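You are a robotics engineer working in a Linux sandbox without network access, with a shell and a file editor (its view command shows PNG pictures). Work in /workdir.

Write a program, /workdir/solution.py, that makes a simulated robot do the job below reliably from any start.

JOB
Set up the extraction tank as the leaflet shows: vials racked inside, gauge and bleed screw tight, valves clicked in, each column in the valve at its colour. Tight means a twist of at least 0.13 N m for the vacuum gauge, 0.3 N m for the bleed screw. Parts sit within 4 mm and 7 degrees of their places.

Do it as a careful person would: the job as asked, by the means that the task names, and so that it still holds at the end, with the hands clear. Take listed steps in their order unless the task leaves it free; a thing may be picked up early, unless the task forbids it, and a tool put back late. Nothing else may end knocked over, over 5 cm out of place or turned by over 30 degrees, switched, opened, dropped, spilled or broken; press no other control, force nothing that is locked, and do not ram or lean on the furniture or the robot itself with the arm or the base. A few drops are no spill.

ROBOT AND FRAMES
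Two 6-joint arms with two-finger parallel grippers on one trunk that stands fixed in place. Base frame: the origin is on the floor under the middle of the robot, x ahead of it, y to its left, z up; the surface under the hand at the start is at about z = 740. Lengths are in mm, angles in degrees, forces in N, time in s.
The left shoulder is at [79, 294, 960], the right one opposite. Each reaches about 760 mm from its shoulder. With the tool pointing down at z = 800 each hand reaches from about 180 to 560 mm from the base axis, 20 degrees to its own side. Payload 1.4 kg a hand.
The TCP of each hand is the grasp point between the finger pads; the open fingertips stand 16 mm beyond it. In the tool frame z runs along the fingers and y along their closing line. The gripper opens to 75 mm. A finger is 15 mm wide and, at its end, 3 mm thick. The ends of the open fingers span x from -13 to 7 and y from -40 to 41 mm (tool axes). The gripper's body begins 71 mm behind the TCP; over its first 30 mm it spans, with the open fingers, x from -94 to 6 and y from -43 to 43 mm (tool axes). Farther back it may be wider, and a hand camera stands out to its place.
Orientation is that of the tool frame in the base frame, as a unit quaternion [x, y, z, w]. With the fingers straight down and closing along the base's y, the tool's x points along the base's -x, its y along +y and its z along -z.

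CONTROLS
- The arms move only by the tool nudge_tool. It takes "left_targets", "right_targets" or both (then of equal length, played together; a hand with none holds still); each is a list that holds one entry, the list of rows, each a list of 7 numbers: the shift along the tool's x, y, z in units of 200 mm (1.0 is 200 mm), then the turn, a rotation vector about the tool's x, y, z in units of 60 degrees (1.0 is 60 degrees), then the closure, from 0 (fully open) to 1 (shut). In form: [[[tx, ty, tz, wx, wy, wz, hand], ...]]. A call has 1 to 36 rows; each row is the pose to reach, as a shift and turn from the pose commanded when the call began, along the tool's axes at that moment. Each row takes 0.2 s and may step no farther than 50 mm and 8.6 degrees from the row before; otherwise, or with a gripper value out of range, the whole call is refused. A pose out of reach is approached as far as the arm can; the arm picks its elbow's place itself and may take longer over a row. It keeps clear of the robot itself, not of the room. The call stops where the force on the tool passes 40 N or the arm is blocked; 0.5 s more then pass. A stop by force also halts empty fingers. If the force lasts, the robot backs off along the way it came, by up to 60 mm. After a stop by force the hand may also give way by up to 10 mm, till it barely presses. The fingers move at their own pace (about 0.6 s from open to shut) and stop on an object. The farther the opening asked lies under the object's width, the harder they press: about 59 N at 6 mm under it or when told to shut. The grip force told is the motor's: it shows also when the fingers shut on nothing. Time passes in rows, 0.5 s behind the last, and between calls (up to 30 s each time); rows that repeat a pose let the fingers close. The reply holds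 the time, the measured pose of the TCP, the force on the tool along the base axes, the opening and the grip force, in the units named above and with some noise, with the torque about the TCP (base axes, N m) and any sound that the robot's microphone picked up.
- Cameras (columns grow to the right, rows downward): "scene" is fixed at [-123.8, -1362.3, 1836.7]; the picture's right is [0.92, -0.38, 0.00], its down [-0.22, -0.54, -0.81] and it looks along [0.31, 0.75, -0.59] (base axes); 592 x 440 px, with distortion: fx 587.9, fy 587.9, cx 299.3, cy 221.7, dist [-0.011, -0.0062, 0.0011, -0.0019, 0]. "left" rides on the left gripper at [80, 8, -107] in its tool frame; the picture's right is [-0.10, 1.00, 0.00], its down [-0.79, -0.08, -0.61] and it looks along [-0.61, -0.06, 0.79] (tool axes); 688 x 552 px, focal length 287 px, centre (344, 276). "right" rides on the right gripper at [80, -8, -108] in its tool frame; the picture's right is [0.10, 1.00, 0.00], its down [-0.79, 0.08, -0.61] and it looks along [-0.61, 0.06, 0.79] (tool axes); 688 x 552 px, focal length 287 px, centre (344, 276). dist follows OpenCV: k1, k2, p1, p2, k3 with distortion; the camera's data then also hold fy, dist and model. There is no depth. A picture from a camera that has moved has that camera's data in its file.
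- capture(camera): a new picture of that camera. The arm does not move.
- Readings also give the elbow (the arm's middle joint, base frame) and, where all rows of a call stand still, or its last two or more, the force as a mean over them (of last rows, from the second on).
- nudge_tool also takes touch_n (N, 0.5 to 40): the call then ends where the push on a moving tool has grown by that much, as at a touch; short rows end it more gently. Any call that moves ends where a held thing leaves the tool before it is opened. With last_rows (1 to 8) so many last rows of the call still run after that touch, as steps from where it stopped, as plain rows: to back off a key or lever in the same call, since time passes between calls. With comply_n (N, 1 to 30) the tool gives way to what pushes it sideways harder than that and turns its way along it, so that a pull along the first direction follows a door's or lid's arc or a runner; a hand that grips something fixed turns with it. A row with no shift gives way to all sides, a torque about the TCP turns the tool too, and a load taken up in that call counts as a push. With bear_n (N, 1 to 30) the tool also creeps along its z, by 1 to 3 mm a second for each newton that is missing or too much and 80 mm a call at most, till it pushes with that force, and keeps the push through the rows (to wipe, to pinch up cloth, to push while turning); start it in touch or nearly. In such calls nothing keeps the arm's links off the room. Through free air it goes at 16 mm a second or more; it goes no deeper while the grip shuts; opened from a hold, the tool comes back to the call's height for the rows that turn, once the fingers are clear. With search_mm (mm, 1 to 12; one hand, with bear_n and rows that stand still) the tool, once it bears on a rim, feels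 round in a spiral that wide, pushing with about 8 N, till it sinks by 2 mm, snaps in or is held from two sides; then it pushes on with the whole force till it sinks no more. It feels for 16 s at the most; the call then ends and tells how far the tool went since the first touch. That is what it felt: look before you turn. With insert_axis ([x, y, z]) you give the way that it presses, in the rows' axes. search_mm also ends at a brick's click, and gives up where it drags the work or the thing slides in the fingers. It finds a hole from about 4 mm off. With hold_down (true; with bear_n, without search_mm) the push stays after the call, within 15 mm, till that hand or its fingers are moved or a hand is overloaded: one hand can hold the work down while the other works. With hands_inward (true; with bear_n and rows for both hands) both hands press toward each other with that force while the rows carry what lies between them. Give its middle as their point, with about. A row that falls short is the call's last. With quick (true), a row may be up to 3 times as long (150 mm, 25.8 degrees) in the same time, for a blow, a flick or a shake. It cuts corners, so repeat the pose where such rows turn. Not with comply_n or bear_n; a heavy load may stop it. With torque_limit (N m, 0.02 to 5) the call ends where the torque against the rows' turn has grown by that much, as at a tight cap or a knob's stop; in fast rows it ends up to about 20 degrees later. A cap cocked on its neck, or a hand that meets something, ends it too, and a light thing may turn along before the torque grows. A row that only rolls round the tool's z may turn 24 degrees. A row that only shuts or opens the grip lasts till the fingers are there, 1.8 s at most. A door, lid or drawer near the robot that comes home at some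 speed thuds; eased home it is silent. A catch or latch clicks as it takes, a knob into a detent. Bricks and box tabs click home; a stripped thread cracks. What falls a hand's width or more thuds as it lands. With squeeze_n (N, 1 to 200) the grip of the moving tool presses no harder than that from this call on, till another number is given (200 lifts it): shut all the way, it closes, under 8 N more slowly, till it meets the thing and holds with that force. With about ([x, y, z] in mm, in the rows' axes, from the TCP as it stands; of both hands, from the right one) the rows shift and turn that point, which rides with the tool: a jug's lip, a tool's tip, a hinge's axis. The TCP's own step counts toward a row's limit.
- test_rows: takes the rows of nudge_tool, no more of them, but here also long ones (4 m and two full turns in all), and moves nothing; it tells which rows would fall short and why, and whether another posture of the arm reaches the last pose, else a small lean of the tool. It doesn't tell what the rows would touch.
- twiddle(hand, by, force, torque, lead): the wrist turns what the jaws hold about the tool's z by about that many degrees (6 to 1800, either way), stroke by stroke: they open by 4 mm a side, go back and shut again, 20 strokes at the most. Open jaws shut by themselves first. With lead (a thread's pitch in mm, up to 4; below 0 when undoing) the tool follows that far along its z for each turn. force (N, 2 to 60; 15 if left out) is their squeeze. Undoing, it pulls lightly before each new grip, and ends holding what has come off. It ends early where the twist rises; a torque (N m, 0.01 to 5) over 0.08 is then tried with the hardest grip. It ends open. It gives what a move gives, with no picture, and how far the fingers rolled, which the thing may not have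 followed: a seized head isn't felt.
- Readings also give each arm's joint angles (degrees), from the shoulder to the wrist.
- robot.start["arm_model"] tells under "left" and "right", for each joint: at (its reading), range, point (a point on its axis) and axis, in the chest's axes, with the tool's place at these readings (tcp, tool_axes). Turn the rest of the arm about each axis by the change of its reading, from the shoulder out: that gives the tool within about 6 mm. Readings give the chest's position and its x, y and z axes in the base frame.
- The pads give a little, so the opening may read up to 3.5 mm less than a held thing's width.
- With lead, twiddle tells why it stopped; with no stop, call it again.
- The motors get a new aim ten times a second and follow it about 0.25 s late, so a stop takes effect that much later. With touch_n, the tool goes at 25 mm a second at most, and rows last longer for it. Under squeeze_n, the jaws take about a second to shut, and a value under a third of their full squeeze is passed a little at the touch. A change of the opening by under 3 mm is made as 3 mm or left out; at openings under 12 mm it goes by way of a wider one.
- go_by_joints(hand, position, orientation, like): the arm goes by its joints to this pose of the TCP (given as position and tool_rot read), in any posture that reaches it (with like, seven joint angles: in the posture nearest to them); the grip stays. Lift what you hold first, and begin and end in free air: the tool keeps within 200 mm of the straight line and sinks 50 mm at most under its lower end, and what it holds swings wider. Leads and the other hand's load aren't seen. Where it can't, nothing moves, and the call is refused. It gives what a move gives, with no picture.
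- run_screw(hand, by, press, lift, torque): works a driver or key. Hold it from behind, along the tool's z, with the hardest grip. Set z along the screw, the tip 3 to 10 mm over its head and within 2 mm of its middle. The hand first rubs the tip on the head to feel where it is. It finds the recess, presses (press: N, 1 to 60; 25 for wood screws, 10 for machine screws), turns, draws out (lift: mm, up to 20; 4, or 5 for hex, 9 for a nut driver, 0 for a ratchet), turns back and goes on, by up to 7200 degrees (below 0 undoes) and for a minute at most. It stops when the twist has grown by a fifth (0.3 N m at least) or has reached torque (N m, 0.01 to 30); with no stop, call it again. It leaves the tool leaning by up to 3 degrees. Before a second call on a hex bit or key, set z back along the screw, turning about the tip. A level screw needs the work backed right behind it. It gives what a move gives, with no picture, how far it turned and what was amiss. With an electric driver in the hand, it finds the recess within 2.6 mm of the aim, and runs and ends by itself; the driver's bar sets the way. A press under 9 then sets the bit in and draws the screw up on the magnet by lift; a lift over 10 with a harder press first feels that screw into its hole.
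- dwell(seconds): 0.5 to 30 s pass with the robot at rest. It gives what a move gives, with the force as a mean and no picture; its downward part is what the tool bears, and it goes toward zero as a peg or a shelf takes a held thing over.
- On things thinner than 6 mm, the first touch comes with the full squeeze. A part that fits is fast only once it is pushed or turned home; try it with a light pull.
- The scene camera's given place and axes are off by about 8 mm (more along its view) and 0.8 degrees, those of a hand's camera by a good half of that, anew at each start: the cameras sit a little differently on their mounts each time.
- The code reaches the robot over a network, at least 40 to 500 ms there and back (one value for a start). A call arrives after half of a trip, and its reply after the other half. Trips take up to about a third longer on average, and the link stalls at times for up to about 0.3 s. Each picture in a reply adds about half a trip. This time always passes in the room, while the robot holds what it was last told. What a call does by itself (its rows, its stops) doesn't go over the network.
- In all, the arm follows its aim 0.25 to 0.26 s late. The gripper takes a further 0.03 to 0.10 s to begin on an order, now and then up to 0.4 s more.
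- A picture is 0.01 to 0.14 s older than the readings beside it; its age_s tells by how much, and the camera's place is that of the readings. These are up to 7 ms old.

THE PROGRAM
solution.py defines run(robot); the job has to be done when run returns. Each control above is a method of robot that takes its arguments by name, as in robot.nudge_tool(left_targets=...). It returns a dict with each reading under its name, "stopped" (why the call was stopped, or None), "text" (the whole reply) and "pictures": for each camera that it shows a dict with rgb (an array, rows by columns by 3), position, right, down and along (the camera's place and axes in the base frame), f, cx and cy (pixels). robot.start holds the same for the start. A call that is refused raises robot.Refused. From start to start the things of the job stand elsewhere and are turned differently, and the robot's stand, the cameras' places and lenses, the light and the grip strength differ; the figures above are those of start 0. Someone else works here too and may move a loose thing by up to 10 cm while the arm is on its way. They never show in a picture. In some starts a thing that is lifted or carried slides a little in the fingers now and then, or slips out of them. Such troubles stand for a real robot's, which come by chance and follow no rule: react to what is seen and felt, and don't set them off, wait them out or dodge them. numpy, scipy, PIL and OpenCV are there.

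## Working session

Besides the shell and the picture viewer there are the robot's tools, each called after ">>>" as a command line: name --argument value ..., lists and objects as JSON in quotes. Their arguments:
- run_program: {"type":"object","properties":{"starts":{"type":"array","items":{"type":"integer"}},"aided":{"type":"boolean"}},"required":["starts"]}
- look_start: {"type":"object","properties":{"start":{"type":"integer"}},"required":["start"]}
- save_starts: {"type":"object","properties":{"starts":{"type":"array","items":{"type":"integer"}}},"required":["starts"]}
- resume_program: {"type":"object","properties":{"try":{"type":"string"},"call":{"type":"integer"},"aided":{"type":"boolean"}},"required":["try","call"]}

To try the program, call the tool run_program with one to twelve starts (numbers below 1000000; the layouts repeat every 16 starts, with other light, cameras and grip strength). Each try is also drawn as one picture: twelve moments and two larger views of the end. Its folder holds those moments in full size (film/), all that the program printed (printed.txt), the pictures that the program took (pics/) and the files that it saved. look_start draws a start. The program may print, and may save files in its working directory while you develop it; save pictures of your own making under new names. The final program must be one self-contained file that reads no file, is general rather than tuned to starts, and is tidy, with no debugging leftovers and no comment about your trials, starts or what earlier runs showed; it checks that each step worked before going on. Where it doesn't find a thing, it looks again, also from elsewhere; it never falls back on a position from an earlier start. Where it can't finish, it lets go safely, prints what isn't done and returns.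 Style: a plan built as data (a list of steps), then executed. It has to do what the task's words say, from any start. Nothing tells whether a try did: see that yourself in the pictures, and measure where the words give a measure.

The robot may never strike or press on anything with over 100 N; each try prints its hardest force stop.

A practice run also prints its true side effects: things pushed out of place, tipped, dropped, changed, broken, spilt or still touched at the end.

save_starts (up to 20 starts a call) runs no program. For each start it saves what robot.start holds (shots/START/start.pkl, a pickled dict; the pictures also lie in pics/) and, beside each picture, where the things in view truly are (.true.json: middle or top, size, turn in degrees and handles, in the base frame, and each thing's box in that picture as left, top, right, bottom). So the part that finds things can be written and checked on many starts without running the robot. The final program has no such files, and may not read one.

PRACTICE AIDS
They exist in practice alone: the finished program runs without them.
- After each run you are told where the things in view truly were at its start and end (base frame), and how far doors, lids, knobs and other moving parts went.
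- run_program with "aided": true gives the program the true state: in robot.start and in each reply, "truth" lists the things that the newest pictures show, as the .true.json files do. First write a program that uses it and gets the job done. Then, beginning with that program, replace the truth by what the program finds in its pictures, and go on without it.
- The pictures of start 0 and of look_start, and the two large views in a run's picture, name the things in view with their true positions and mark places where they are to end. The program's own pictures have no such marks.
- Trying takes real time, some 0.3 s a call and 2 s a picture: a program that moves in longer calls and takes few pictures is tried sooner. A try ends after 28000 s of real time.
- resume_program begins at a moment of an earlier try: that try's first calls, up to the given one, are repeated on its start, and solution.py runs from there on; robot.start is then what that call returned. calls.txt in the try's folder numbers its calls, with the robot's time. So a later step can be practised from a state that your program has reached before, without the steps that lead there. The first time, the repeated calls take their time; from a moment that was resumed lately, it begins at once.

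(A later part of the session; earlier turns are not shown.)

```bash
cd /workdir && cat src/c_sight.py
```

```text
# ---------------------------------------------------------------- what is believed

class Thing:
    """A part, or a camera: its frame within its parent, which is a hand, another thing or nothing."""

    def __init__(self, kind, slot):
        self.kind, self.slot = kind, slot
        self.name = kind + " column" * (kind in COLOURS)
        self.shape = SHAPES.get(kind)
        self.local, self.parent = None, None
        self.lost = self.shape is not None
        self.sunk_to = 0.0                        # the height up to which a holder hides it

    def pose(self):
        return self.local if self.parent is None else self.parent.pose() @ self.local

    def middle(self):
        return apply(self.pose(), self.shape.centre)

    def root(self):
        return self if self.parent is None else self.parent.root()

    def twists(self):
        """How the frame moves (at the base's origin) with each uncertain number."""
        J, R = np.zeros((6, UNKNOWNS)), np.eye(3)
        if self.parent is not None:
            J, R = self.parent.twists(), self.parent.pose()[:3, :3]
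        J[:, self.slot] = carried(-self.pose()[:3, 3]) @ np.kron(np.eye(2), R)
        return J

    def correct(self, step):
        self.local = twisted(self.local, step, self.local[:3, 3])


class Hand:
    """The true tool frame of an arm. Its errors: 6 joint offsets, 6 of play, 2 of sag and 5 of the shoulder's place."""

    def __init__(self, drive, slot):
        self.drive, self.name, self.chain, self.slot = drive, drive.name, drive.chain, slot
        self.side = 1 if self.name == "left" else -1
        self.errors = np.r_[np.zeros(12), SAG, np.zeros(5)]
        self.q, self.opening = drive.q, drive.opening
        self.parent = self.camera = self.held = self.gripped = self.grey = None
        self.cache = (None, None)

    @property
    def shape(self):
        return gripper(round(self.opening), self.side)

    def effects(self, q):
        torques = self.chain.weight_torques(q)
        return np.c_[np.eye(6), np.eye(6), torques * [0, 1, 1, 0, 0, 0], torques * [0, 0, 0, 1, 1, 1]]

    def base(self):
        return twisted(np.eye(4), np.r_[self.errors[14:], 0], self.chain.points[0])

    def forward(self, q):
        """The true tool frame and joint axes for a reading."""
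        T, points, axes = self.chain.forward(q + self.effects(q) @ self.errors[:14])
        base = self.base()
        return base @ T, apply(base, points), axes @ base[:3, :3].T

    def solve(self, T, exact=True):
        """The reading at which the tool truly has a frame; None if it is out of reach."""
        true = self.chain.solve(inverse(self.base()) @ T)
        if true is None:
            return None
        q = true - self.errors[:6]
        if exact:
            q = true - self.effects(q) @ self.errors[:14]
        return q if self.leeway(q) > 0 else None

    def leeway(self, q):
        """How many degrees the tightest joint has left, as it is read and as it truly stands."""
        offsets = self.errors[:6]
        return np.degrees(min((q + np.minimum(offsets, 0) - self.chain.low - STAY_OFF).min(),
                              (self.chain.high - STAY_OFF * [1, 1, 0, 1, 1, 1] - q - np.maximum(offsets, 0)).min()))

    def state(self):
        key = self.q.tobytes() + self.errors.tobytes()
        if key != self.cache[0]:
            self.cache = key, self.forward(self.q)
        return self.cache[1]

    def pose(self):
        return self.state()[0]

    def root(self):
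        return self

    def twists(self):
        _, points, axes = self.state()
        J = np.zeros((6, UNKNOWNS))
        J[:, self.slot] = np.c_[np.vstack([np.cross(points, axes).T, axes.T]) @ self.effects(self.q),
                                carried(-points[0])[:, :5]]
        return J

    def correct(self, step):
        self.errors = self.errors + step


ARM_ERRORS = 19
UNKNOWNS = 2 * ARM_ERRORS + 6 * 26
COARSE = 4                                        # pixels to one of a rendering
PLAY = np.radians([0.07, 0.06, 0.08, 0.12, 0.1, 0.1])
STAY_OFF = np.radians([2, 2, 10, 1.5, 20, 1.5])    # from the joints' ends and from singular postures
SAG = np.radians([0.03, 0.45])                    # per N m, of the big and of the small joints


def carried(offset):
    """Takes a twist to a point that lies at an offset from its own."""
    M = np.eye(6)
    M[:3, 3:] = np.cross(offset, np.eye(3))
    return M


def twisted(T, twist, centre):
    R = turn(twist[3:])
    return frame(centre + twist[:3] + R @ (T[:3, 3] - centre), R @ T[:3, :3])


def spread(mm, degrees):
    """Covariance of a twist from its standard deviations along and about each axis."""
    return np.diag(np.r_[np.broadcast_to(mm, 3), np.radians(np.broadcast_to(degrees, 3))] ** 2)


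class Belief:
    """A Kalman filter over the arms' errors, the cameras' mounts and the poses of all parts."""

    def __init__(self, body, pictures):
        self.cov = np.zeros((UNKNOWNS, UNKNOWNS))
        self.hands = {name: Hand(drive, slice(ARM_ERRORS * k, ARM_ERRORS * (k + 1)))
                      for k, (name, drive) in enumerate(body.drives.items())}
        self.things = []
        self.area = None                          # the corners of the part of the bench that the job takes up
        for name, hand in self.hands.items():
            picture = pictures[name]
            axes = Rotation.from_matrix(np.c_[picture["right"], picture["down"], picture["along"]]).as_matrix()
            hand.camera = self.add("camera")
            hand.camera.local, hand.camera.parent = inverse(hand.drive.told) @ frame(picture["position"], axes), hand
        self.forget_arms()

    def add(self, kind):
        first = 2 * ARM_ERRORS + 6 * len(self.things)
        self.things.append(Thing(kind, slice(first, first + 6)))
        return self.things[-1]

    def known(self):
        return [thing for thing in self.things if thing.shape and not thing.lost]

    def other(self, hand):
        return self.hands["right" if hand.name == "left" else "left"]

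    def reset(self, block, cov):
        self.cov[block.slot, :] = self.cov[:, block.slot] = 0
        self.cov[block.slot, block.slot] = cov

    def forget_arms(self):
        for hand in self.hands.values():
            self.reset(hand, np.diag(np.r_[np.radians([0.8, 0.8, 0.8, 2.8, 1.6, 2.2]), PLAY, 0.6 * SAG,
                                           13, 4, 4, np.radians([0.4, 0.8])] ** 2))
            self.reset(hand.camera, spread([6, 5, 7], 0.6))

    def put(self, thing, T, cov, parent=None, pivot=None):
        """Sets a pose anew; cov is about the pivot and along the parent's axes."""
        thing.local, thing.parent, thing.lost = T if parent is None else inverse(parent.pose()) @ T, parent, False
        self.reset(thing, 0.0)
        self.loosen(thing, cov, thing.middle() if pivot is None else pivot)

    def loosen(self, thing, cov, pivot):
        R = np.eye(3) if thing.parent is None else thing.parent.pose()[:3, :3]
        M = carried((thing.pose()[:3, 3] - pivot) @ R)
        self.cov[thing.slot, thing.slot] += M @ cov @ M.T

    def advance(self, readings):
        """Takes new joint readings and openings; the play fades with the way gone."""
        for name, (q, opening) in readings.items():
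            hand = self.hands[name]
            kept = np.exp(-np.abs(q - hand.q).max() / 0.5)
            play = slice(hand.slot.start + 6, hand.slot.start + 12)
            self.cov[play, :] *= kept
            self.cov[:, play] *= kept
            self.cov[play, play] += np.diag(PLAY ** 2 * (1 - kept ** 2))
            hand.errors = hand.errors * np.r_[np.ones(6), np.full(6, kept), np.ones(7)]
            hand.q, hand.opening = q, opening

    def link(self, thing, seer):
        """How a thing's middle moves against another frame with each uncertain number."""
        return carried(apply(thing.pose(), thing.shape.centre)) @ (thing.twists() - seer.twists())

    def doubt(self, thing, seer):
        H = self.link(thing, seer)
        return H @ self.cov @ H.T

    def slack(self, hand, point):
        """How unsure it is where a point by the known things lies, as a hand's camera sees it."""
        anchors = [thing.twists() for thing in self.known() if thing.parent is None][:1]
        H = carried(point) @ (hand.camera.twists() - sum(anchors))
        return H @ self.cov @ H.T

    def scene(self, without=None):
        things = self.known() + list(self.hands.values())
        return [(thing.shape, thing.pose()) for thing in things if thing is not without] + [(TRUNK, np.eye(4))]

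    def rendering(self, view):
        """Coarse pictures of the depth, the colour and the number of the known things in a view."""
        self.advance(view.readings)
        eye = view.hand.camera.pose()
        grid = np.dstack(np.meshgrid(*(np.arange(0, n, COARSE) + (COARSE - 1) / 2 for n in view.size)))
        rays = view.rays(eye, grid.reshape(-1, 2))
        reach, colour, owner = cast(self.scene(), eye[:3, 3], rays)
        depth = (reach * (rays @ eye[:3, 2])).astype(np.float32).reshape(grid.shape[:2])
        near = cv2.erode(depth, np.ones((5, 5)))
        return np.where(near < 135, near, depth), colour.reshape(*depth.shape, 3).astype(np.float32), owner.reshape(depth.shape)

    def misfit(self, fit):
        """The twist from where a fit saw its thing to where it is believed to be."""
        now, seen = fit.thing.pose(), fit.camera.pose() @ fit.relative
        centre = fit.thing.shape.centre
        return np.r_[apply(now, centre) - apply(seen, centre), turn_of(now[:3, :3] @ seen[:3, :3].T)]

    def surprise(self, fit):
        """Squared Mahalanobis distance between a fit and the belief."""
        weight, pull = fit.information()
        pull = pull - weight @ self.misfit(fit)
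        return float(pull @ np.linalg.pinv(weight + weight @ self.doubt(fit.thing, fit.camera) @ weight, 1e-13) @ pull)

    def update(self, fit):
        total = np.zeros(UNKNOWNS)
        for _ in range(4):
            weight, pull = fit.information()
            H = self.link(fit.thing, fit.camera)
            gain = self.cov @ H.T @ np.linalg.inv(np.eye(6) + weight @ H @ self.cov @ H.T)
            step = gain @ (pull - weight @ (self.misfit(fit) - H @ total)) - total
            total += step
            for block in [*self.hands.values(), *self.things]:
                if block.parent is not None or block.shape is not None and step[block.slot].any():
                    block.correct(step[block.slot])
            if norm((H @ step) * [1, 1, 1, 200, 200, 200]) < 1:
                break
        self.cov -= gain @ weight @ H @ self.cov
        self.cov = (self.cov + self.cov.T) / 2


# ---------------------------------------------------------------- pictures

class View:
    """One picture of a hand camera, in multiples of the bench's colour."""

    def __init__(self, belief, hand, picture, readings):
        self.hand, self.readings = hand, readings
        self.focal, self.middle = picture["f"], np.array([picture["cx"], picture["cy"]]) - 0.5
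        rgb = cv2.GaussianBlur(np.asarray(picture["rgb"], np.float32), (0, 0), 0.7)
        self.size = np.array(rgb.shape[1::-1])
        belief.advance(readings)
        pixels = np.dstack(np.meshgrid(*(np.arange(6, n, 12) for n in self.size))).reshape(-1, 2)
        eye, rays = self.eye()[:3, 3], self.rays(self.eye(), pixels)
        reach = (BENCH - eye[2]) / np.minimum(rays[:, 2], -1e-3)
        bare = (reach < 450) & within_reach(eye + reach[:, None] * rays) & np.isinf(cast(belief.scene(), eye, rays)[0])
        if bare.sum() > 200 or hand.grey is None:
            hand.grey = commonest(rgb[pixels[bare, 1], pixels[bare, 0]], hand.grey)
        self.image = rgb / hand.grey.astype(np.float32)

    def eye(self):
        """The camera's frame when the picture was taken, by what is now known of the arm."""
        return self.hand.forward(self.readings[self.hand.name][0])[0] @ self.hand.camera.local

    def project(self, camera, points):
        local = (points - camera[:3, 3]) @ camera[:3, :3]
        pixels = self.middle + self.focal * local[..., :2] / np.maximum(local[..., 2:], 1.0)
        return pixels, local

    def rays(self, camera, pixels):
        return unit(np.c_[(pixels - self.middle) / self.focal, np.ones(len(pixels))]) @ camera[:3, :3].T

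    def inside(self, pixels, border=4):
        return ((pixels >= border) & (pixels <= self.size - 1 - border)).all(-1)


def sample(image, pixels):
    return cv2.remap(image, pixels.astype(np.float32), None, cv2.INTER_LINEAR, borderMode=cv2.BORDER_REPLICATE)


def commonest(colours, guess=None):
    grey = np.percentile(colours, 60, axis=0) if guess is None else guess
    for width in (0.35, 0.25, 0.15, 0.1):
        near = np.abs(colours / grey - 1).max(1) < width
        grey = np.median(colours[near], axis=0) if near.any() else grey
    return grey


def within_reach(places):
    return (places[:, 0] > 130) & (places[:, 0] < 780) & (np.abs(places[:, 1]) < 720)


def cast(scene, eye, rays):
    """Distance, colour and place in the scene (a list of shapes with frames) of what each ray hits."""
    reach, colour, owner = np.full(len(rays), np.inf), np.ones((len(rays), 3)), np.full(len(rays), -1)
    for k, (shape, T) in enumerate(scene):
        to = apply(T, shape.centre) - eye
        near = np.flatnonzero(to @ to - np.maximum(rays @ to, 0) ** 2 < shape.radius ** 2)
        if len(near):
            t, tone, normal = shape.cast(apply(inverse(T), eye), rays[near] @ T[:3, :3])
            first = t < reach[near]
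            near = near[first]
            reach[near], owner[near] = t[first], k
            colour[near] = tone[first] * (0.67 + 0.33 * normal[first] @ T[2, :3])[:, None]
    return reach, colour, owner


class Fit:
    """Fits the edges of a thing to a picture, starting from a pose with a given doubt."""

    def __init__(self, view, thing, T, doubt, others):
        self.view, self.thing, self.others = view, thing, others
        self.camera = view.hand.camera
        self.eye = self.camera.pose()
        self.T, self.moved = T, np.zeros(6)
        self.support = self.amount = 0.0
        self.doubt = doubt + spread(0.3, 0.1)
        if self.outline() and (not self.search() or self.outline()):
            self.refine()
        self.relative = inverse(self.eye) @ self.T

    def outline(self):
        """Chooses the edge points that show, each with the step of colour expected across it."""
        view, shape, eye = self.view, self.thing.shape, self.eye[:3, 3]
        scale = norm(apply(self.T, shape.centre) - eye) / view.focal
        points, directions = shape.edges(apply(inverse(self.T), eye), scale * (2.2 if shape.radius < 60 else 5))
        points, directions = apply(self.T, points), directions @ self.T[:3, :3].T
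        pixels, local = view.project(self.eye, points)
        along = view.project(self.eye, points + directions)[0] - pixels
        keep = view.inside(pixels) & (local[:, 2] > 30) & (np.linalg.norm(along, axis=1) * scale > 0.25)
        points, pixels, across = points[keep], pixels[keep], unit(along[keep])[:, ::-1] * [1, -1]
        if len(points) < 8:
            return False
        offsets = np.array([0, -1.4, 1.4])[:, None, None]
        scene = [(shape, self.T)] + self.others
        reach, colour, owner = (a.reshape(3, len(points), -1) for a in
                                cast(scene, eye, view.rays(self.eye, (pixels + offsets * across).reshape(-1, 2))))
        depth = np.linalg.norm(points - eye, axis=1)
        wide = cast(self.others, eye, view.rays(self.eye, (pixels + 2.5 * offsets[1:] * across).reshape(-1, 2)))[0]
        self.expect(colour[1], colour[2])
        keep = (reach[0, :, 0] > depth - 0.8) & (wide.reshape(2, -1).min(0) > depth - 6) & (self.size > 1.5)
        keep &= (owner[1:, :, 0] == 0).any(0) & (points[:, 2] > self.thing.sunk_to)
        self.points, self.across = apply(inverse(self.T), points[keep]), across[keep]
        self.expect(colour[1, keep], colour[2, keep])
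        return keep.sum() >= 8

    def expect(self, before, after):
        """Sets the steps of colour in a measure that makes little of light and shade on either side."""
        sides = np.stack([before, after], 2)
        self.whiten = np.linalg.inv(np.linalg.cholesky(0.065 ** 2 * np.eye(3) + 0.1 ** 2 * sides @ sides.transpose(0, 2, 1)))
        step = np.einsum("nij,nj->ni", self.whiten, after - before)
        self.contrast, self.size = unit(step), np.linalg.norm(step, axis=1)
        self.worth, self.brighter = np.minimum(self.size / 4, 1), np.sign((after - before).sum(1))

    def profiles(self, offsets):
        """How sharply the colour steps as expected, at offsets across each edge; and the edges' leverage."""
        points = apply(self.T, self.points)
        pixels, local = self.view.project(self.eye, points)
        lever = np.c_[self.across, -(self.across * local[:, :2]).sum(1) / local[:, 2]] * self.view.focal / local[:, 2:]
        lever = lever @ self.eye[:3, :3].T
        lever = np.c_[lever, np.cross(points - apply(self.T, self.thing.shape.centre), lever)]
        if offsets is None:
            return lever
        places = pixels[:, None] + offsets[:, None] * self.across[:, None]
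        half = 0.8 * self.across[:, None]
        steps = (sample(self.view.image, places + half) - sample(self.view.image, places - half)) @ self.whiten.transpose(0, 2, 1)
        along = np.einsum("ntc,nc->nt", steps, self.contrast)
        stray = np.sqrt(np.maximum((steps ** 2).sum(2) - along ** 2, 0))
        return np.maximum(along - 0.4 * stray, 0) * self.view.inside(places, 1), lever

    def shift(self, twist):
        self.T = twisted(self.T, twist, apply(self.T, self.thing.shape.centre))
        self.moved += twist

    def search(self):
        """Tries many poses within the doubt; says whether the best lies well off the first."""
        root = np.linalg.cholesky(self.doubt + 1e-12 * np.eye(6))
        width = np.percentile(np.linalg.norm(self.profiles(None) @ root, axis=1), 90)
        if width < 0.7:
            return False
        span = min(3 * width + 2, 60)
        step = 0.5 if span < 12 else 1.0
        offsets = np.arange(-span, span, step)
        strength, lever = self.profiles(offsets)
        strength = (strength / (strength + 0.12 * self.size[:, None])).astype(np.float32)
        strength *= self.worth[:, None] * 60 / self.worth.sum()
        some = slice(None, None, len(lever) // 300 + 1)
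        strength, lever = strength[some] * some.step, lever[some] @ root
        random = np.random.default_rng(0)
        best, scatter = np.zeros((1, 6)), 1.2
        while True:
            blur = max(0.25 * scatter * width, 0.5)
            smooth = cv2.GaussianBlur(strength, (2 * int(3 * blur / step) + 1, 1), blur / step) * max(1.0, blur / 1.2)
            tries = np.vstack([best, best[random.integers(len(best), size=700)] + scatter * random.normal(size=(700, 6))])
            at = np.clip((tries @ lever.T + span) / step + 0.5, 0, len(offsets) - 1).astype(int)
            score = smooth[np.arange(len(lever)), at].sum(1) - 0.25 * (tries ** 2).sum(1)
            best = tries[np.argsort(-score)[:12]]
            if scatter * width < 0.8:
                break
            scatter *= 0.6
        self.shift(root @ best[0])
        return np.abs(lever @ best[0]).max() > 2

    def refine(self):
        offsets = np.arange(-3, 3.01, 0.5)
        prior = np.linalg.inv(self.doubt)
        for window in (1.6, 1.2, 1.0, 0.8):
            strength, lever = self.profiles(offsets)
            rows = np.arange(len(strength))
            peak = np.clip((strength * np.exp(-0.5 * (offsets / (1.5 * window)) ** 2)).argmax(1), 2, len(offsets) - 3)
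            for _ in range(2):
                peak = np.clip(peak + np.sign(strength[rows, peak + 1] - strength[rows, peak - 1]).astype(int)
                               * (np.maximum(strength[rows, peak + 1], strength[rows, peak - 1]) > strength[rows, peak]),
                               1, len(offsets) - 2)
            before, top, after = (strength[rows, peak + k] for k in (-1, 0, 1))
            error = offsets[peak] + 0.25 * (after - before) / np.maximum(2 * top - before - after, 1e-6)
            sure = np.clip((top - 0.12) / (0.14 * self.size), 0, 1) * (top >= np.maximum(before, after))
            error = np.clip(error, -3, 3)
            weights = sure * self.worth / (1 + (error / window) ** 2) ** 2 / 0.6 ** 2
            # Blur lets bright parts swell into dark ones; that shared shift is left out of the fit.
            swell = self.brighter * weights / np.sqrt(weights.sum() + 1 / 0.25 ** 2)
            self.weight = lever.T @ (weights[:, None] * lever) - np.outer(swell @ lever, swell @ lever)
            self.pull = lever.T @ (weights * error) - (swell @ lever) * (swell @ error)
            step = np.linalg.solve(self.weight + prior, self.pull - prior @ self.moved)
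            self.shift(step)
            self.pull -= self.weight @ step
        self.errors, self.sure = error - lever @ step, sure
        worth = self.worth ** 2
        self.amount = worth.sum()
        self.support = float((worth * sure * (np.abs(self.errors) < 1.2)).sum() / worth.sum())

    def information(self):
        """The fit as a quadratic in the thing's twist, no sharper than the shapes are true."""
        R = np.kron(np.eye(2), self.camera.pose()[:3, :3] @ self.eye[:3, :3].T)
        soften = np.linalg.inv(np.eye(6) + self.weight @ spread(0.2, 10 / self.thing.shape.radius))
        return R @ soften @ self.weight @ R.T, R @ soften @ self.pull


class FingerFit(Fit):
    """Fits the outline of a hand's own open fingers, which tells how its camera is mounted."""

    def outline(self):
        hand, points, across = self.thing, [], []
        for sign in (-1, 1):
            outer = np.c_[FINGER[:, 1], sign * (hand.opening / 2 + FINGER[:, 3]), FINGER[:, 0]]
            inner = np.c_[FINGER[:, 2], np.full(len(FINGER), sign * hand.opening / 2), FINGER[:, 0]]
            for line, outward in ((outer[1:-1], sign), (inner[1:-2], -sign)):
                for a, b in zip(line, line[1:]):
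                    points.append(spaced(a, b, 1.5))
                    ends = self.view.project(self.eye, apply(self.T, [a, b, a + [0, outward, 0]]))[0]
                    normal = unit(ends[1] - ends[0])[::-1] * [1, -1]
                    across.append(np.tile(normal * np.sign(normal @ (ends[2] - ends[0])), (len(points[-1]), 1)))
        self.points, self.across = np.vstack(points), np.vstack(across)
        self.expect(np.full((len(self.points), 3), 0.4), np.ones((len(self.points), 3)))
        return True
```

```bash
cd /workdir && cat src/d_search.py src/e_room.py
```

```text
# ---------------------------------------------------------------- finding things

def marks(tone, weight, x=(0,), y=(0,), z=(0,), beside=(0,)):
    """Points of a thing that show a tone (or, with a weight below zero, don't); beside is across the line of sight."""
    points = np.array([[a, b, c, d] for a in x for b in y for c in z for d in beside], float)
    return tone, weight, points


def both(*values):
    return [sign * value for value in values for sign in (-1, 1)]


def block_marks(tone, x, y, z):
    return [marks(tone, 1, both(x - 6, 0.62 * x, x / 5), both(y - 6), [z]),
            marks(tone, -0.6, both(x - 15, x / 3), both(y + 12), [z / 2]), marks(tone, -0.4, both(x + 12), both(6), [z / 2])]


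MARKS = {
    "lid": [marks(colour, 0.2, [x - 5, x + 5], both(28), [12]) for x, colour in zip(SLOTS, COLOURS)],
    "rack": block_marks("teal", 121, 30, 3) + [marks("teal", 0.5, both(85, 51, 17), both(8), [52])],
    "tank": [marks("black", 0.6, both(135, 90, 30), both(45), [7]), marks("black", 0.4, both(126, 80, 30), both(35), [92]),
             marks("floor", 0.4, both(110, 60, 20), both(15), [13]), marks("black", -0.6, both(110, 60, 20), both(15), [13])],
    "strip": block_marks("slate", 118, 16, 14) + [marks("black", 0.3, STORES, z=[14])],
    "tray": block_marks("slate", 118, 19, 24) + [marks("brown", 0.3, STORES, z=[30])],
    "vial": [marks("brown", 1, z=[30, 45, 58], beside=both(3)), marks("brown", -0.7, z=[30, 45, 58], beside=both(12)),
             marks("brown", -0.2, z=[82])],
    "gauge": [marks("white", 1, both(8), both(8), [33]), marks("black", 0.3, z=[20], beside=both(19)),
              marks("white", -0.7, z=[33], beside=both(23)), marks("black", -0.2, z=[20], beside=both(27))],
    "screw": [marks("brass", 1, z=[18, 26], beside=both(7)), marks("brass", -0.7, z=[18, 26], beside=both(18)),
              marks("brass", -0.4, z=[-18, 50])],
    "valve": [marks("black", 1, z=[15, 22, 28], beside=both(2.5)), marks("black", -0.8, z=[15, 22, 28], beside=both(11)),
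              marks("black", -0.25, z=[42]), marks("black", -0.25, z=[3]), marks("white", 0.15, z=[4])],
    **{colour: [marks(colour, 1, z=[29, 38, 47], beside=both(3)), marks(colour, -0.6, z=[29, 47], beside=both(12)),
                marks(colour, -0.4, z=[12, 66]), marks("white", 0.3, z=[16, 62, 68])] for colour in COLOURS},
}
TILTS = {"vial": [0, 0, 90], "valve": [90, 90, 0, 180], **{colour: [0, 0, 90, 90, 55, 180] for colour in COLOURS}}
HOLDERS = {"strip": (5, 14), "tray": (5, 24)}     # the heights of a hole's floor and of its mouth
HOLDER_OF = {"vial": "tray", "valve": "strip", **dict.fromkeys(COLOURS, "strip")}
SLOPPY = {"black": 0.14, "white": 0.05, "floor": 0.02}


def likeness(image, tone):
    """From 0 to 1: how much each pixel looks like a tone, in light or shade."""
    own = np.log(np.array(TONES[tone], np.float32) + 0.06)
    logs = np.log(image + np.float32(0.06)) - own
    light = logs.mean(-1)
    hue = ((logs - light[..., None]) ** 2).sum(-1) / (0.012 + 0.4 * norm(own - own.mean()) + SLOPPY.get(tone, 0)) ** 2
    darker, lighter = {"black": (1.5, 0.22), "white": (0.17, 1.0), "slate": (0.5, 0.25), "floor": (0.2, 0.3)}.get(tone, (0.7, 0.4))
    return np.exp(-0.5 * (hue + (light / np.where(light < 0, darker, lighter)) ** 2))


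def enlarged(coarse):
    return cv2.resize(coarse, None, fx=COARSE, fy=COARSE, interpolation=cv2.INTER_NEAREST)


class Search:
    """Looks for things in several pictures by scoring a great many poses."""

    def __init__(self, belief, views):
        self.belief, self.views = belief, views
        self.eyes = [view.eye() for view in views]
        self.random = np.random.default_rng(0)
        self.maps = {}
        self.covers = [belief.rendering(view) for view in views]

    def map(self, k, tone):
        """Likeness to a tone; not a number where a known thing accounts for that tone."""
        if (k, tone) not in self.maps:
            depth, colour, _ = self.covers[k]
            known = cv2.dilate((np.isfinite(depth) & (likeness(colour, tone) > 0.3)).astype(np.uint8), np.ones((2, 2)))
            like = likeness(self.views[k].image, tone).astype(np.float16)
            like[enlarged(known) > 0] = np.nan
            self.maps[k, tone] = like
        return self.maps[k, tone]

    def holes(self, kind):
        """Where a thing of a kind could stand in a holder."""
        holders = [thing for thing in self.belief.known() if thing.kind == HOLDER_OF.get(kind)]
        return np.array([apply(holder.pose(), [x, 0, 0])[:2] for holder in holders for x in STORES]).reshape(-1, 2)

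    def frames(self, kind, poses):
        """Places, axes and hidden heights for rows of x and y of the middle, heading and tilt."""
        shape, levels = SHAPES[kind], np.zeros((len(poses), 2))
        for hole in self.holes(kind):
            levels[(np.linalg.norm(poses[:, :2] - hole, axis=1) < 5) & (poses[:, 3] == 0)] = HOLDERS[HOLDER_OF[kind]]
        R = Rotation.from_euler("ZY", poses[:, 2:], degrees=True).as_matrix()
        lowest = (R[:, 2] @ shape.extremes.T).min(1)
        return np.c_[poses[:, :2] - (R @ shape.centre)[:, :2], BENCH + levels[:, 0] - lowest], R, levels[:, 1]

    def score(self, kind, poses):
        places, R, _ = self.frames(kind, poses)
        total, count = np.zeros(len(poses)), np.zeros(len(poses))
        local = np.vstack([points for _, _, points in MARKS[kind]])
        centres = (places[:, None] + local[:, :3] @ R.transpose(0, 2, 1)).astype(np.float32)
        for k, (view, eye) in enumerate(zip(self.views, self.eyes)):
            beside = unit(np.cross(R[:, :, 2], places - eye[:3, 3])).astype(np.float32)
            pixels, ahead = view.project(eye.astype(np.float32), centres + local[:, 3:].astype(np.float32) * beside[:, None])
            u, v = np.clip(pixels + 0.5, 0, view.size - 1).astype(int).transpose(2, 0, 1)
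            shown = view.inside(pixels) & (ahead[..., 2] > 40) & (self.covers[k][0][v // COARSE, u // COARSE] > ahead[..., 2] - 6)
            first, worth, seen = 0, 0, 0
            for tone, weight, points in MARKS[kind]:
                part = slice(first, first + len(points))
                first = part.stop
                like = self.map(k, tone)[v[:, part], u[:, part]].astype(np.float32)
                valid = shown[:, part] & ~np.isnan(like)
                worth = worth + weight * np.where(valid, like - 0.25 * (weight > 0), 0).mean(1)
                seen = seen + (weight > 0) * weight * valid.mean(1)
            total += np.maximum(worth, -0.1)
            count += seen
        return total / (count + 0.8)

    def seeds(self, kind, count, zone):
        """Random poses that each bring one of the thing's marks onto a pixel of its tone."""
        poses = []
        for k, (view, eye) in enumerate(zip(self.views, self.eyes)):
            tone, _, points = MARKS[kind][k % 5 if kind == "lid" else 0]
            v, u = np.nonzero((self.map(k, tone) > 0.45) & (enlarged(self.covers[k][0]) > 130))
            if len(u):
                pick = self.random.integers(len(u), size=4 * count // len(self.views))
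                rays = view.rays(eye, np.c_[u[pick], v[pick]])
                tries = np.c_[np.zeros((len(pick), 2)), self.random.uniform(-180, 180, len(pick)),
                              self.random.choice(TILTS.get(kind, [0]), len(pick))]
                tries[::2, 2] = 90 * np.round(tries[::2, 2] / 90) + wrap(tries[::2, 2], 90) / 4
                places, R, _ = self.frames(kind, tries)
                mark = places + np.einsum("nij,nj->ni", R, points[self.random.integers(len(points), size=len(pick)), :3])
                reach = (mark[:, 2] - eye[2, 3]) / np.minimum(rays[:, 2], -1e-3)
                tries[:, :2] = eye[:2, 3] + reach[:, None] * rays[:, :2] - mark[:, :2]
                poses.append(tries[zone(tries[:, :2]) & (reach < 650)])
        poses = np.vstack(poses + [np.zeros((0, 4))])
        crowd = np.unique(poses[:, :2] // 12, axis=0, return_inverse=True, return_counts=True)
        return poses[np.argsort(self.random.random(len(poses)) * crowd[2][crowd[1].ravel()] ** 0.7)[:count]]

    def varied(self, kind, poses, mm):
        """Poses near the given ones; when the scatter is wide, some small things get another way to rest."""
        shape, count = SHAPES[kind], len(poses)
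        poses, noise = poses.copy(), self.random.normal(size=(count, 5)) * mm
        if mm > 3 and shape.radius < 60:
            poses[::2, 2:] = np.c_[self.random.uniform(-180, 180, count), self.random.choice(TILTS.get(kind, [0]), count)][::2]
        along = np.radians(poses[:, 2])
        poses[:, :2] += noise[:, :2] + 2 * (shape.radius > 60) * noise[:, 4:] * np.c_[np.cos(along), np.sin(along)]
        poses[:, 2] += noise[:, 2] * 60 / shape.radius
        poses[:, 3] += noise[:, 3] * 30 / shape.radius * (poses[:, 3] % 180 > 0)
        return poses

    def candidates(self, kind, wanted, zone):
        """The best poses at places apart from each other."""
        shape = SHAPES[kind]
        poses = self.seeds(kind, 3000 + 250 * wanted, zone)
        if not len(poses):
            return []
        scores = self.score(kind, poses)
        for mm in (6, 5, 4, 3, 2, 1.4, 1):
            order = np.argsort(-scores)
            poses, scores = poses[order], scores[order]
            free, groups = np.ones(len(poses), bool), []
            while free.any() and len(groups) < (3 if mm > 4 else 1) * wanted:
                offsets = poses[:, :2] - poses[free.argmax(), :2]
                if shape.radius > 60:
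                    offsets = offsets @ spin(poses[free.argmax(), 2])[:2, :2] * [0.12, 0.6]
                near = free & (np.linalg.norm(offsets, axis=1) < 13 + 0.2 * shape.radius * (shape.radius < 60))
                near &= (poses[:, 3] == 0) == (poses[free.argmax(), 3] == 0)
                groups.append(np.resize(np.flatnonzero(near)[:6], 60 if mm > 4 else 150))
                free &= ~near
            tries = self.varied(kind, poses[np.concatenate(groups)], mm)
            poses, scores = np.vstack([poses, tries]), np.r_[scores, self.score(kind, tries)]
        holes = self.holes(kind)
        poses = np.vstack([poses[[group[0] for group in groups]], np.c_[holes, np.zeros_like(holes)][zone(holes)]])
        return [(score, frame(place, R), hidden) for score, place, R, hidden in zip(self.score(kind, poses), *self.frames(kind, poses))
                if score > 0.03]

    def verify(self, kind, T, hidden):
        """Fits the edges in the nearest pictures; gives the thing and the share of its edges that are there."""
        thing = Thing(kind, None)
        thing.local, thing.sunk_to = T, BENCH + hidden + 1
        lengthwise = np.r_[T[:3, 0] * 8 * (kind in HOLDERS), 0, 0, 0]
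        doubt, fits = resting_doubt(thing, 3) + np.outer(lengthwise, lengthwise), []
        middle = apply(T, thing.shape.centre)
        for k in np.argsort([norm(eye[:3, 3] - middle) for eye in self.eyes]):
            view = self.views[k]
            self.belief.advance(view.readings)
            fit = Fit(view, thing, thing.local, doubt + self.belief.slack(view.hand, middle), self.belief.scene())
            if fit.amount > 5:
                fits.append(fit)
                if fit.support > 0.5:
                    gain = doubt @ np.linalg.inv(doubt + self.belief.slack(view.hand, middle) + 1e-9 * np.eye(6))
                    thing.local = twisted(thing.local, gain @ fit.moved, apply(thing.local, thing.shape.centre))
                    doubt = doubt - gain @ (doubt - np.linalg.inv(np.linalg.inv(fit.doubt) + fit.weight) @ gain.T)
                    doubt = (doubt + doubt.T) / 2
            if len(fits) == 4:
                break
        return thing, sum(fit.amount * fit.support for fit in fits) / (sum(fit.amount for fit in fits) + 6)

    def find(self, wanted, zone, spare, least):
        """For counts of kinds, the best things that don't overlap."""
        rated = []
        for kind, count in wanted.items():
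            for score, T, hidden in self.candidates(kind, 2 * count + spare, zone):
                ends = [T, T @ frame([0, 0, 77.5], np.diag([1.0, -1, -1]))] if kind in COLOURS and abs(T[2, 2]) < 0.5 else [T]
                thing, support = max((self.verify(kind, end, hidden) for end in ends), key=lambda pair: pair[1])
                cloud = apply(thing.local, thing.shape.cloud)
                cloud = cloud[cloud[:, 2] > thing.sunk_to]
                overlap = max([2] + [-other.shape.distance(apply(inverse(other.pose()), cloud)).min() for other in self.belief.known()])
                support += 0.08 * (hidden > 0) - 0.05 * (0.25 < abs(T[2, 2]) < 0.98) - 0.03 * (overlap - 2)
                if support > least - 0.12 * (thing.shape.radius > 60):
                    rated.append((support + 0.5 * score, thing))
        found = []
        for _, thing in sorted(rated, key=lambda pair: -pair[0]):
            apart = all(other.shape.distance(apply(inverse(other.pose()), thing.middle()[None]))[0] > 1
                        for other in found + self.belief.known() if other.kind not in ("tank", "rack"))
            if apart and sum(other.kind == thing.kind for other in found) < wanted[thing.kind]:
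                found.append(thing)
        return found


def resting_doubt(thing, mm, share=1.0):
    """How unsure the pose is of a thing that rests on the bench or in a strip; share scales all but its place."""
    if abs(thing.pose()[2, 2]) < 0.98:
        return spread([mm, mm, 1.5 * share], [5 * share, 5 * share, 60 * mm / thing.shape.radius])
    if thing.sunk_to > BENCH + 5:
        return spread([mm, mm, 0.5 * share], [1.5 * share, 1.5 * share, 1])
    return spread([mm, mm, 0.3 * share], [0.15 * share, 0.15 * share, 40 * mm / thing.shape.radius])

# ---------------------------------------------------------------- keeping clear

AMPLE = 20.0                                      # more clearance than this is of no interest


class Room:
    """What one hand, and what it carries, has to keep clear of."""

    def __init__(self, belief, hand, without=(), alone=False):
        self.hand, self.area = hand, belief.area
        self.floor = min([BENCH] + [apply(thing.pose(), thing.shape.extremes)[:, 2].min() for thing in without])
        solids = [(thing.shape, thing.pose()) for thing in belief.known() if thing not in without and thing.root() is not hand]
        self.solids = [(shape, inverse(T), apply(T, shape.centre)) for shape, T in solids + [(TRUNK, np.eye(4))]]
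        other = belief.other(hand)
        T, joints, _ = other.state()
        links = [spaced(a, b, 40) for a, b in zip(joints[1:4], joints[2:5])]
        self.balls = np.vstack(links + [apply(T, [[-44, 0, -150], [-50, -25, -80], [-50, 25, -80], [0, 0, -25], [50, 0, -115]])])
        if alone:
            self.balls = self.balls[:0]

    def distance(self, points, margins=0.0):
        """The least distance of some points from the surroundings, less their margins."""
        margins = np.broadcast_to(margins, len(points))
        height = points[:, 2] - self.floor
        least = min(AMPLE, (height - margins).min() + 2)
        if self.area is None:
            least = min(least, height.min() - 120)
        else:
            # Whatever stands around the job's own parts is taken to rise steeply.
            beyond = np.maximum(points[:, :2] - self.area[1], [[-np.inf, self.area[0, 1]]] - points[:, :2]).max(1) - 20
            least = min(least, (np.maximum((height - 2.4 * beyond) / 2.6, height - 240) - margins)[beyond > 0].min(initial=AMPLE))
        low, high = points.min(0), points.max(0)
        for shape, into, middle in self.solids:
            if norm(middle - np.clip(middle, low, high)) < shape.radius + AMPLE:
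                local = apply(into, points)
                near = (np.abs(local - shape.centre) < shape.half + max(least, 0) + margins.max()).all(1)
                if near.any():
                    least = min(least, (shape.distance(local[near]) - margins[near]).min())
        for ball in self.balls[np.linalg.norm(self.balls - np.clip(self.balls, low, high), axis=1) < 65 + AMPLE]:
            least = min(least, np.linalg.norm(points - ball, axis=1).min() - 65)
        return least

    def clearance(self, T, opening):
        """Of the hand at a frame; the farther from the fingertips, the more room is asked for."""
        cloud = gripper(round(opening), self.hand.side).cloud
        return self.distance(apply(T, cloud), 0.045 * (np.linalg.norm(cloud, axis=1) + 10))

    def passage(self, q, opening):
        """Of the hand, its forearm and its load at a posture."""
        T, joints, _ = self.hand.forward(q)
        least = min(self.clearance(T, opening), self.distance(spaced(joints[2], joints[3], 30), 45.0))
        held = self.hand.held
        return least if held is None else min(least, self.distance(apply(T @ held.local, held.shape.cloud)))

    def course(self, postures, mm=14.0):
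        """Postures a short way apart along straight joint moves."""
        out = []
        for a, b in zip(postures, postures[1:]):
            way, degrees = gap(self.hand.chain.forward(a)[0], self.hand.chain.forward(b)[0])
            count = int(max(way, 2.2 * degrees, 3 * np.degrees(np.abs(b - a).max())) / mm) + 1
            out += [a + (b - a) * (k + 1) / count for k in range(count)]
        return out

    def route(self, start, goal, opening):
        """Postures to pass on a clear way between two others, raising the arm as far as is needed."""
        ends = [(self.hand.chain.forward(q)[0][:3, 3], self.passage(q, opening)) for q in (start, goal)]
        random = np.random.default_rng(0)
        lift = np.radians([0, -6, 0, 3, 0, 0])
        tries = [[start + a * lift, goal + b * lift] for a, b in sorted(np.ndindex(5, 5), key=sum)]
        tries += [[q + random.uniform(0, 5) * lift + random.normal(size=6) * [0.15, 0.1, 0.2, 0.2, 0.15, 0.15] for q in (start, goal)]
                  for _ in range(150)]
        for vias in tries:
            vias = [q for q in vias if not np.array_equal(q, start) and not np.array_equal(q, goal)]
            course = self.course([start, *vias, goal])
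            if all(self.hand.leeway(q) > 0 for q in vias) and all(
                    self.passage(course[k], opening) > min(15, *(least - 1.5 + 0.15 * norm(self.hand.chain.forward(course[k])[0][:3, 3] - p)
                                                                 for p, least in ends))
                    for k in random.permutation(len(course))):
                return [*vias, goal]
        raise Trouble("there is no clear way for the %s hand" % self.hand.name)


# ---------------------------------------------------------------- moving the hands

class Arms:
    """Moves the hands by what is believed of them."""

    def __init__(self, body, belief):
        self.body, self.belief = body, belief

    def sync(self):
        self.belief.advance(self.body.readings())

    def follow(self, hand, path, wrenches=None, **options):
        done = self.body.follow({hand.name: path}, wrenches and {hand.name: wrenches}, **options)
        self.sync()
        return done

    def open(self, hand, mm, **options):
        hand.drive.closure = float(np.clip(1 - mm / FULL_OPENING, 0, 1))
        self.body.send({hand.name: [hand.drive.aim] * 3}, **options)
        self.sync()

    def travel(self, hand, goal, opening=None):
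        """Goes to a posture by a clear way, with the other hand out of it."""
        if opening is not None:
            hand.drive.closure = 1 - opening / FULL_OPENING
        room = Room(self.belief, hand)
        course = np.array([hand.q] + room.course([hand.q] + room.route(hand.q, goal, max(hand.opening, opening or 0))))
        count = int(0.55 * len(course)) + 2
        along = (1 - np.cos(np.linspace(0, np.pi, count + 1)[1:])) / 2 * (len(course) - 1)
        path = np.array([np.interp(along, np.arange(len(course)), joint) for joint in course.T]).T
        if not self.follow(hand, list(path)):
            raise Trouble("the %s arm was stopped on its way" % hand.name)

    def rest_posture(self, hand):
        return hand.solve(tool([270, 440 * hand.side, 1000], 30 * hand.side, 10))

    def park(self, hand):
        if np.abs(hand.q - self.rest_posture(hand)).max() > 0.15:
            self.travel(hand, self.rest_posture(hand))

    def straight(self, hand, goal, mm=12.0, start=None):
        """Postures along a straight line to a frame."""
        start = hand.pose() if start is None else start
        way, degrees = gap(start, goal)
        count = int(max(way, 2.5 * degrees) / mm) + 1
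        path = [hand.solve(blend(start, goal, (k + 1) / count)) for k in range(count)]
        if path[-1] is None:
            raise Trouble("the %s hand can't reach that far" % hand.name)
        return [q for q in path if q is not None]
```

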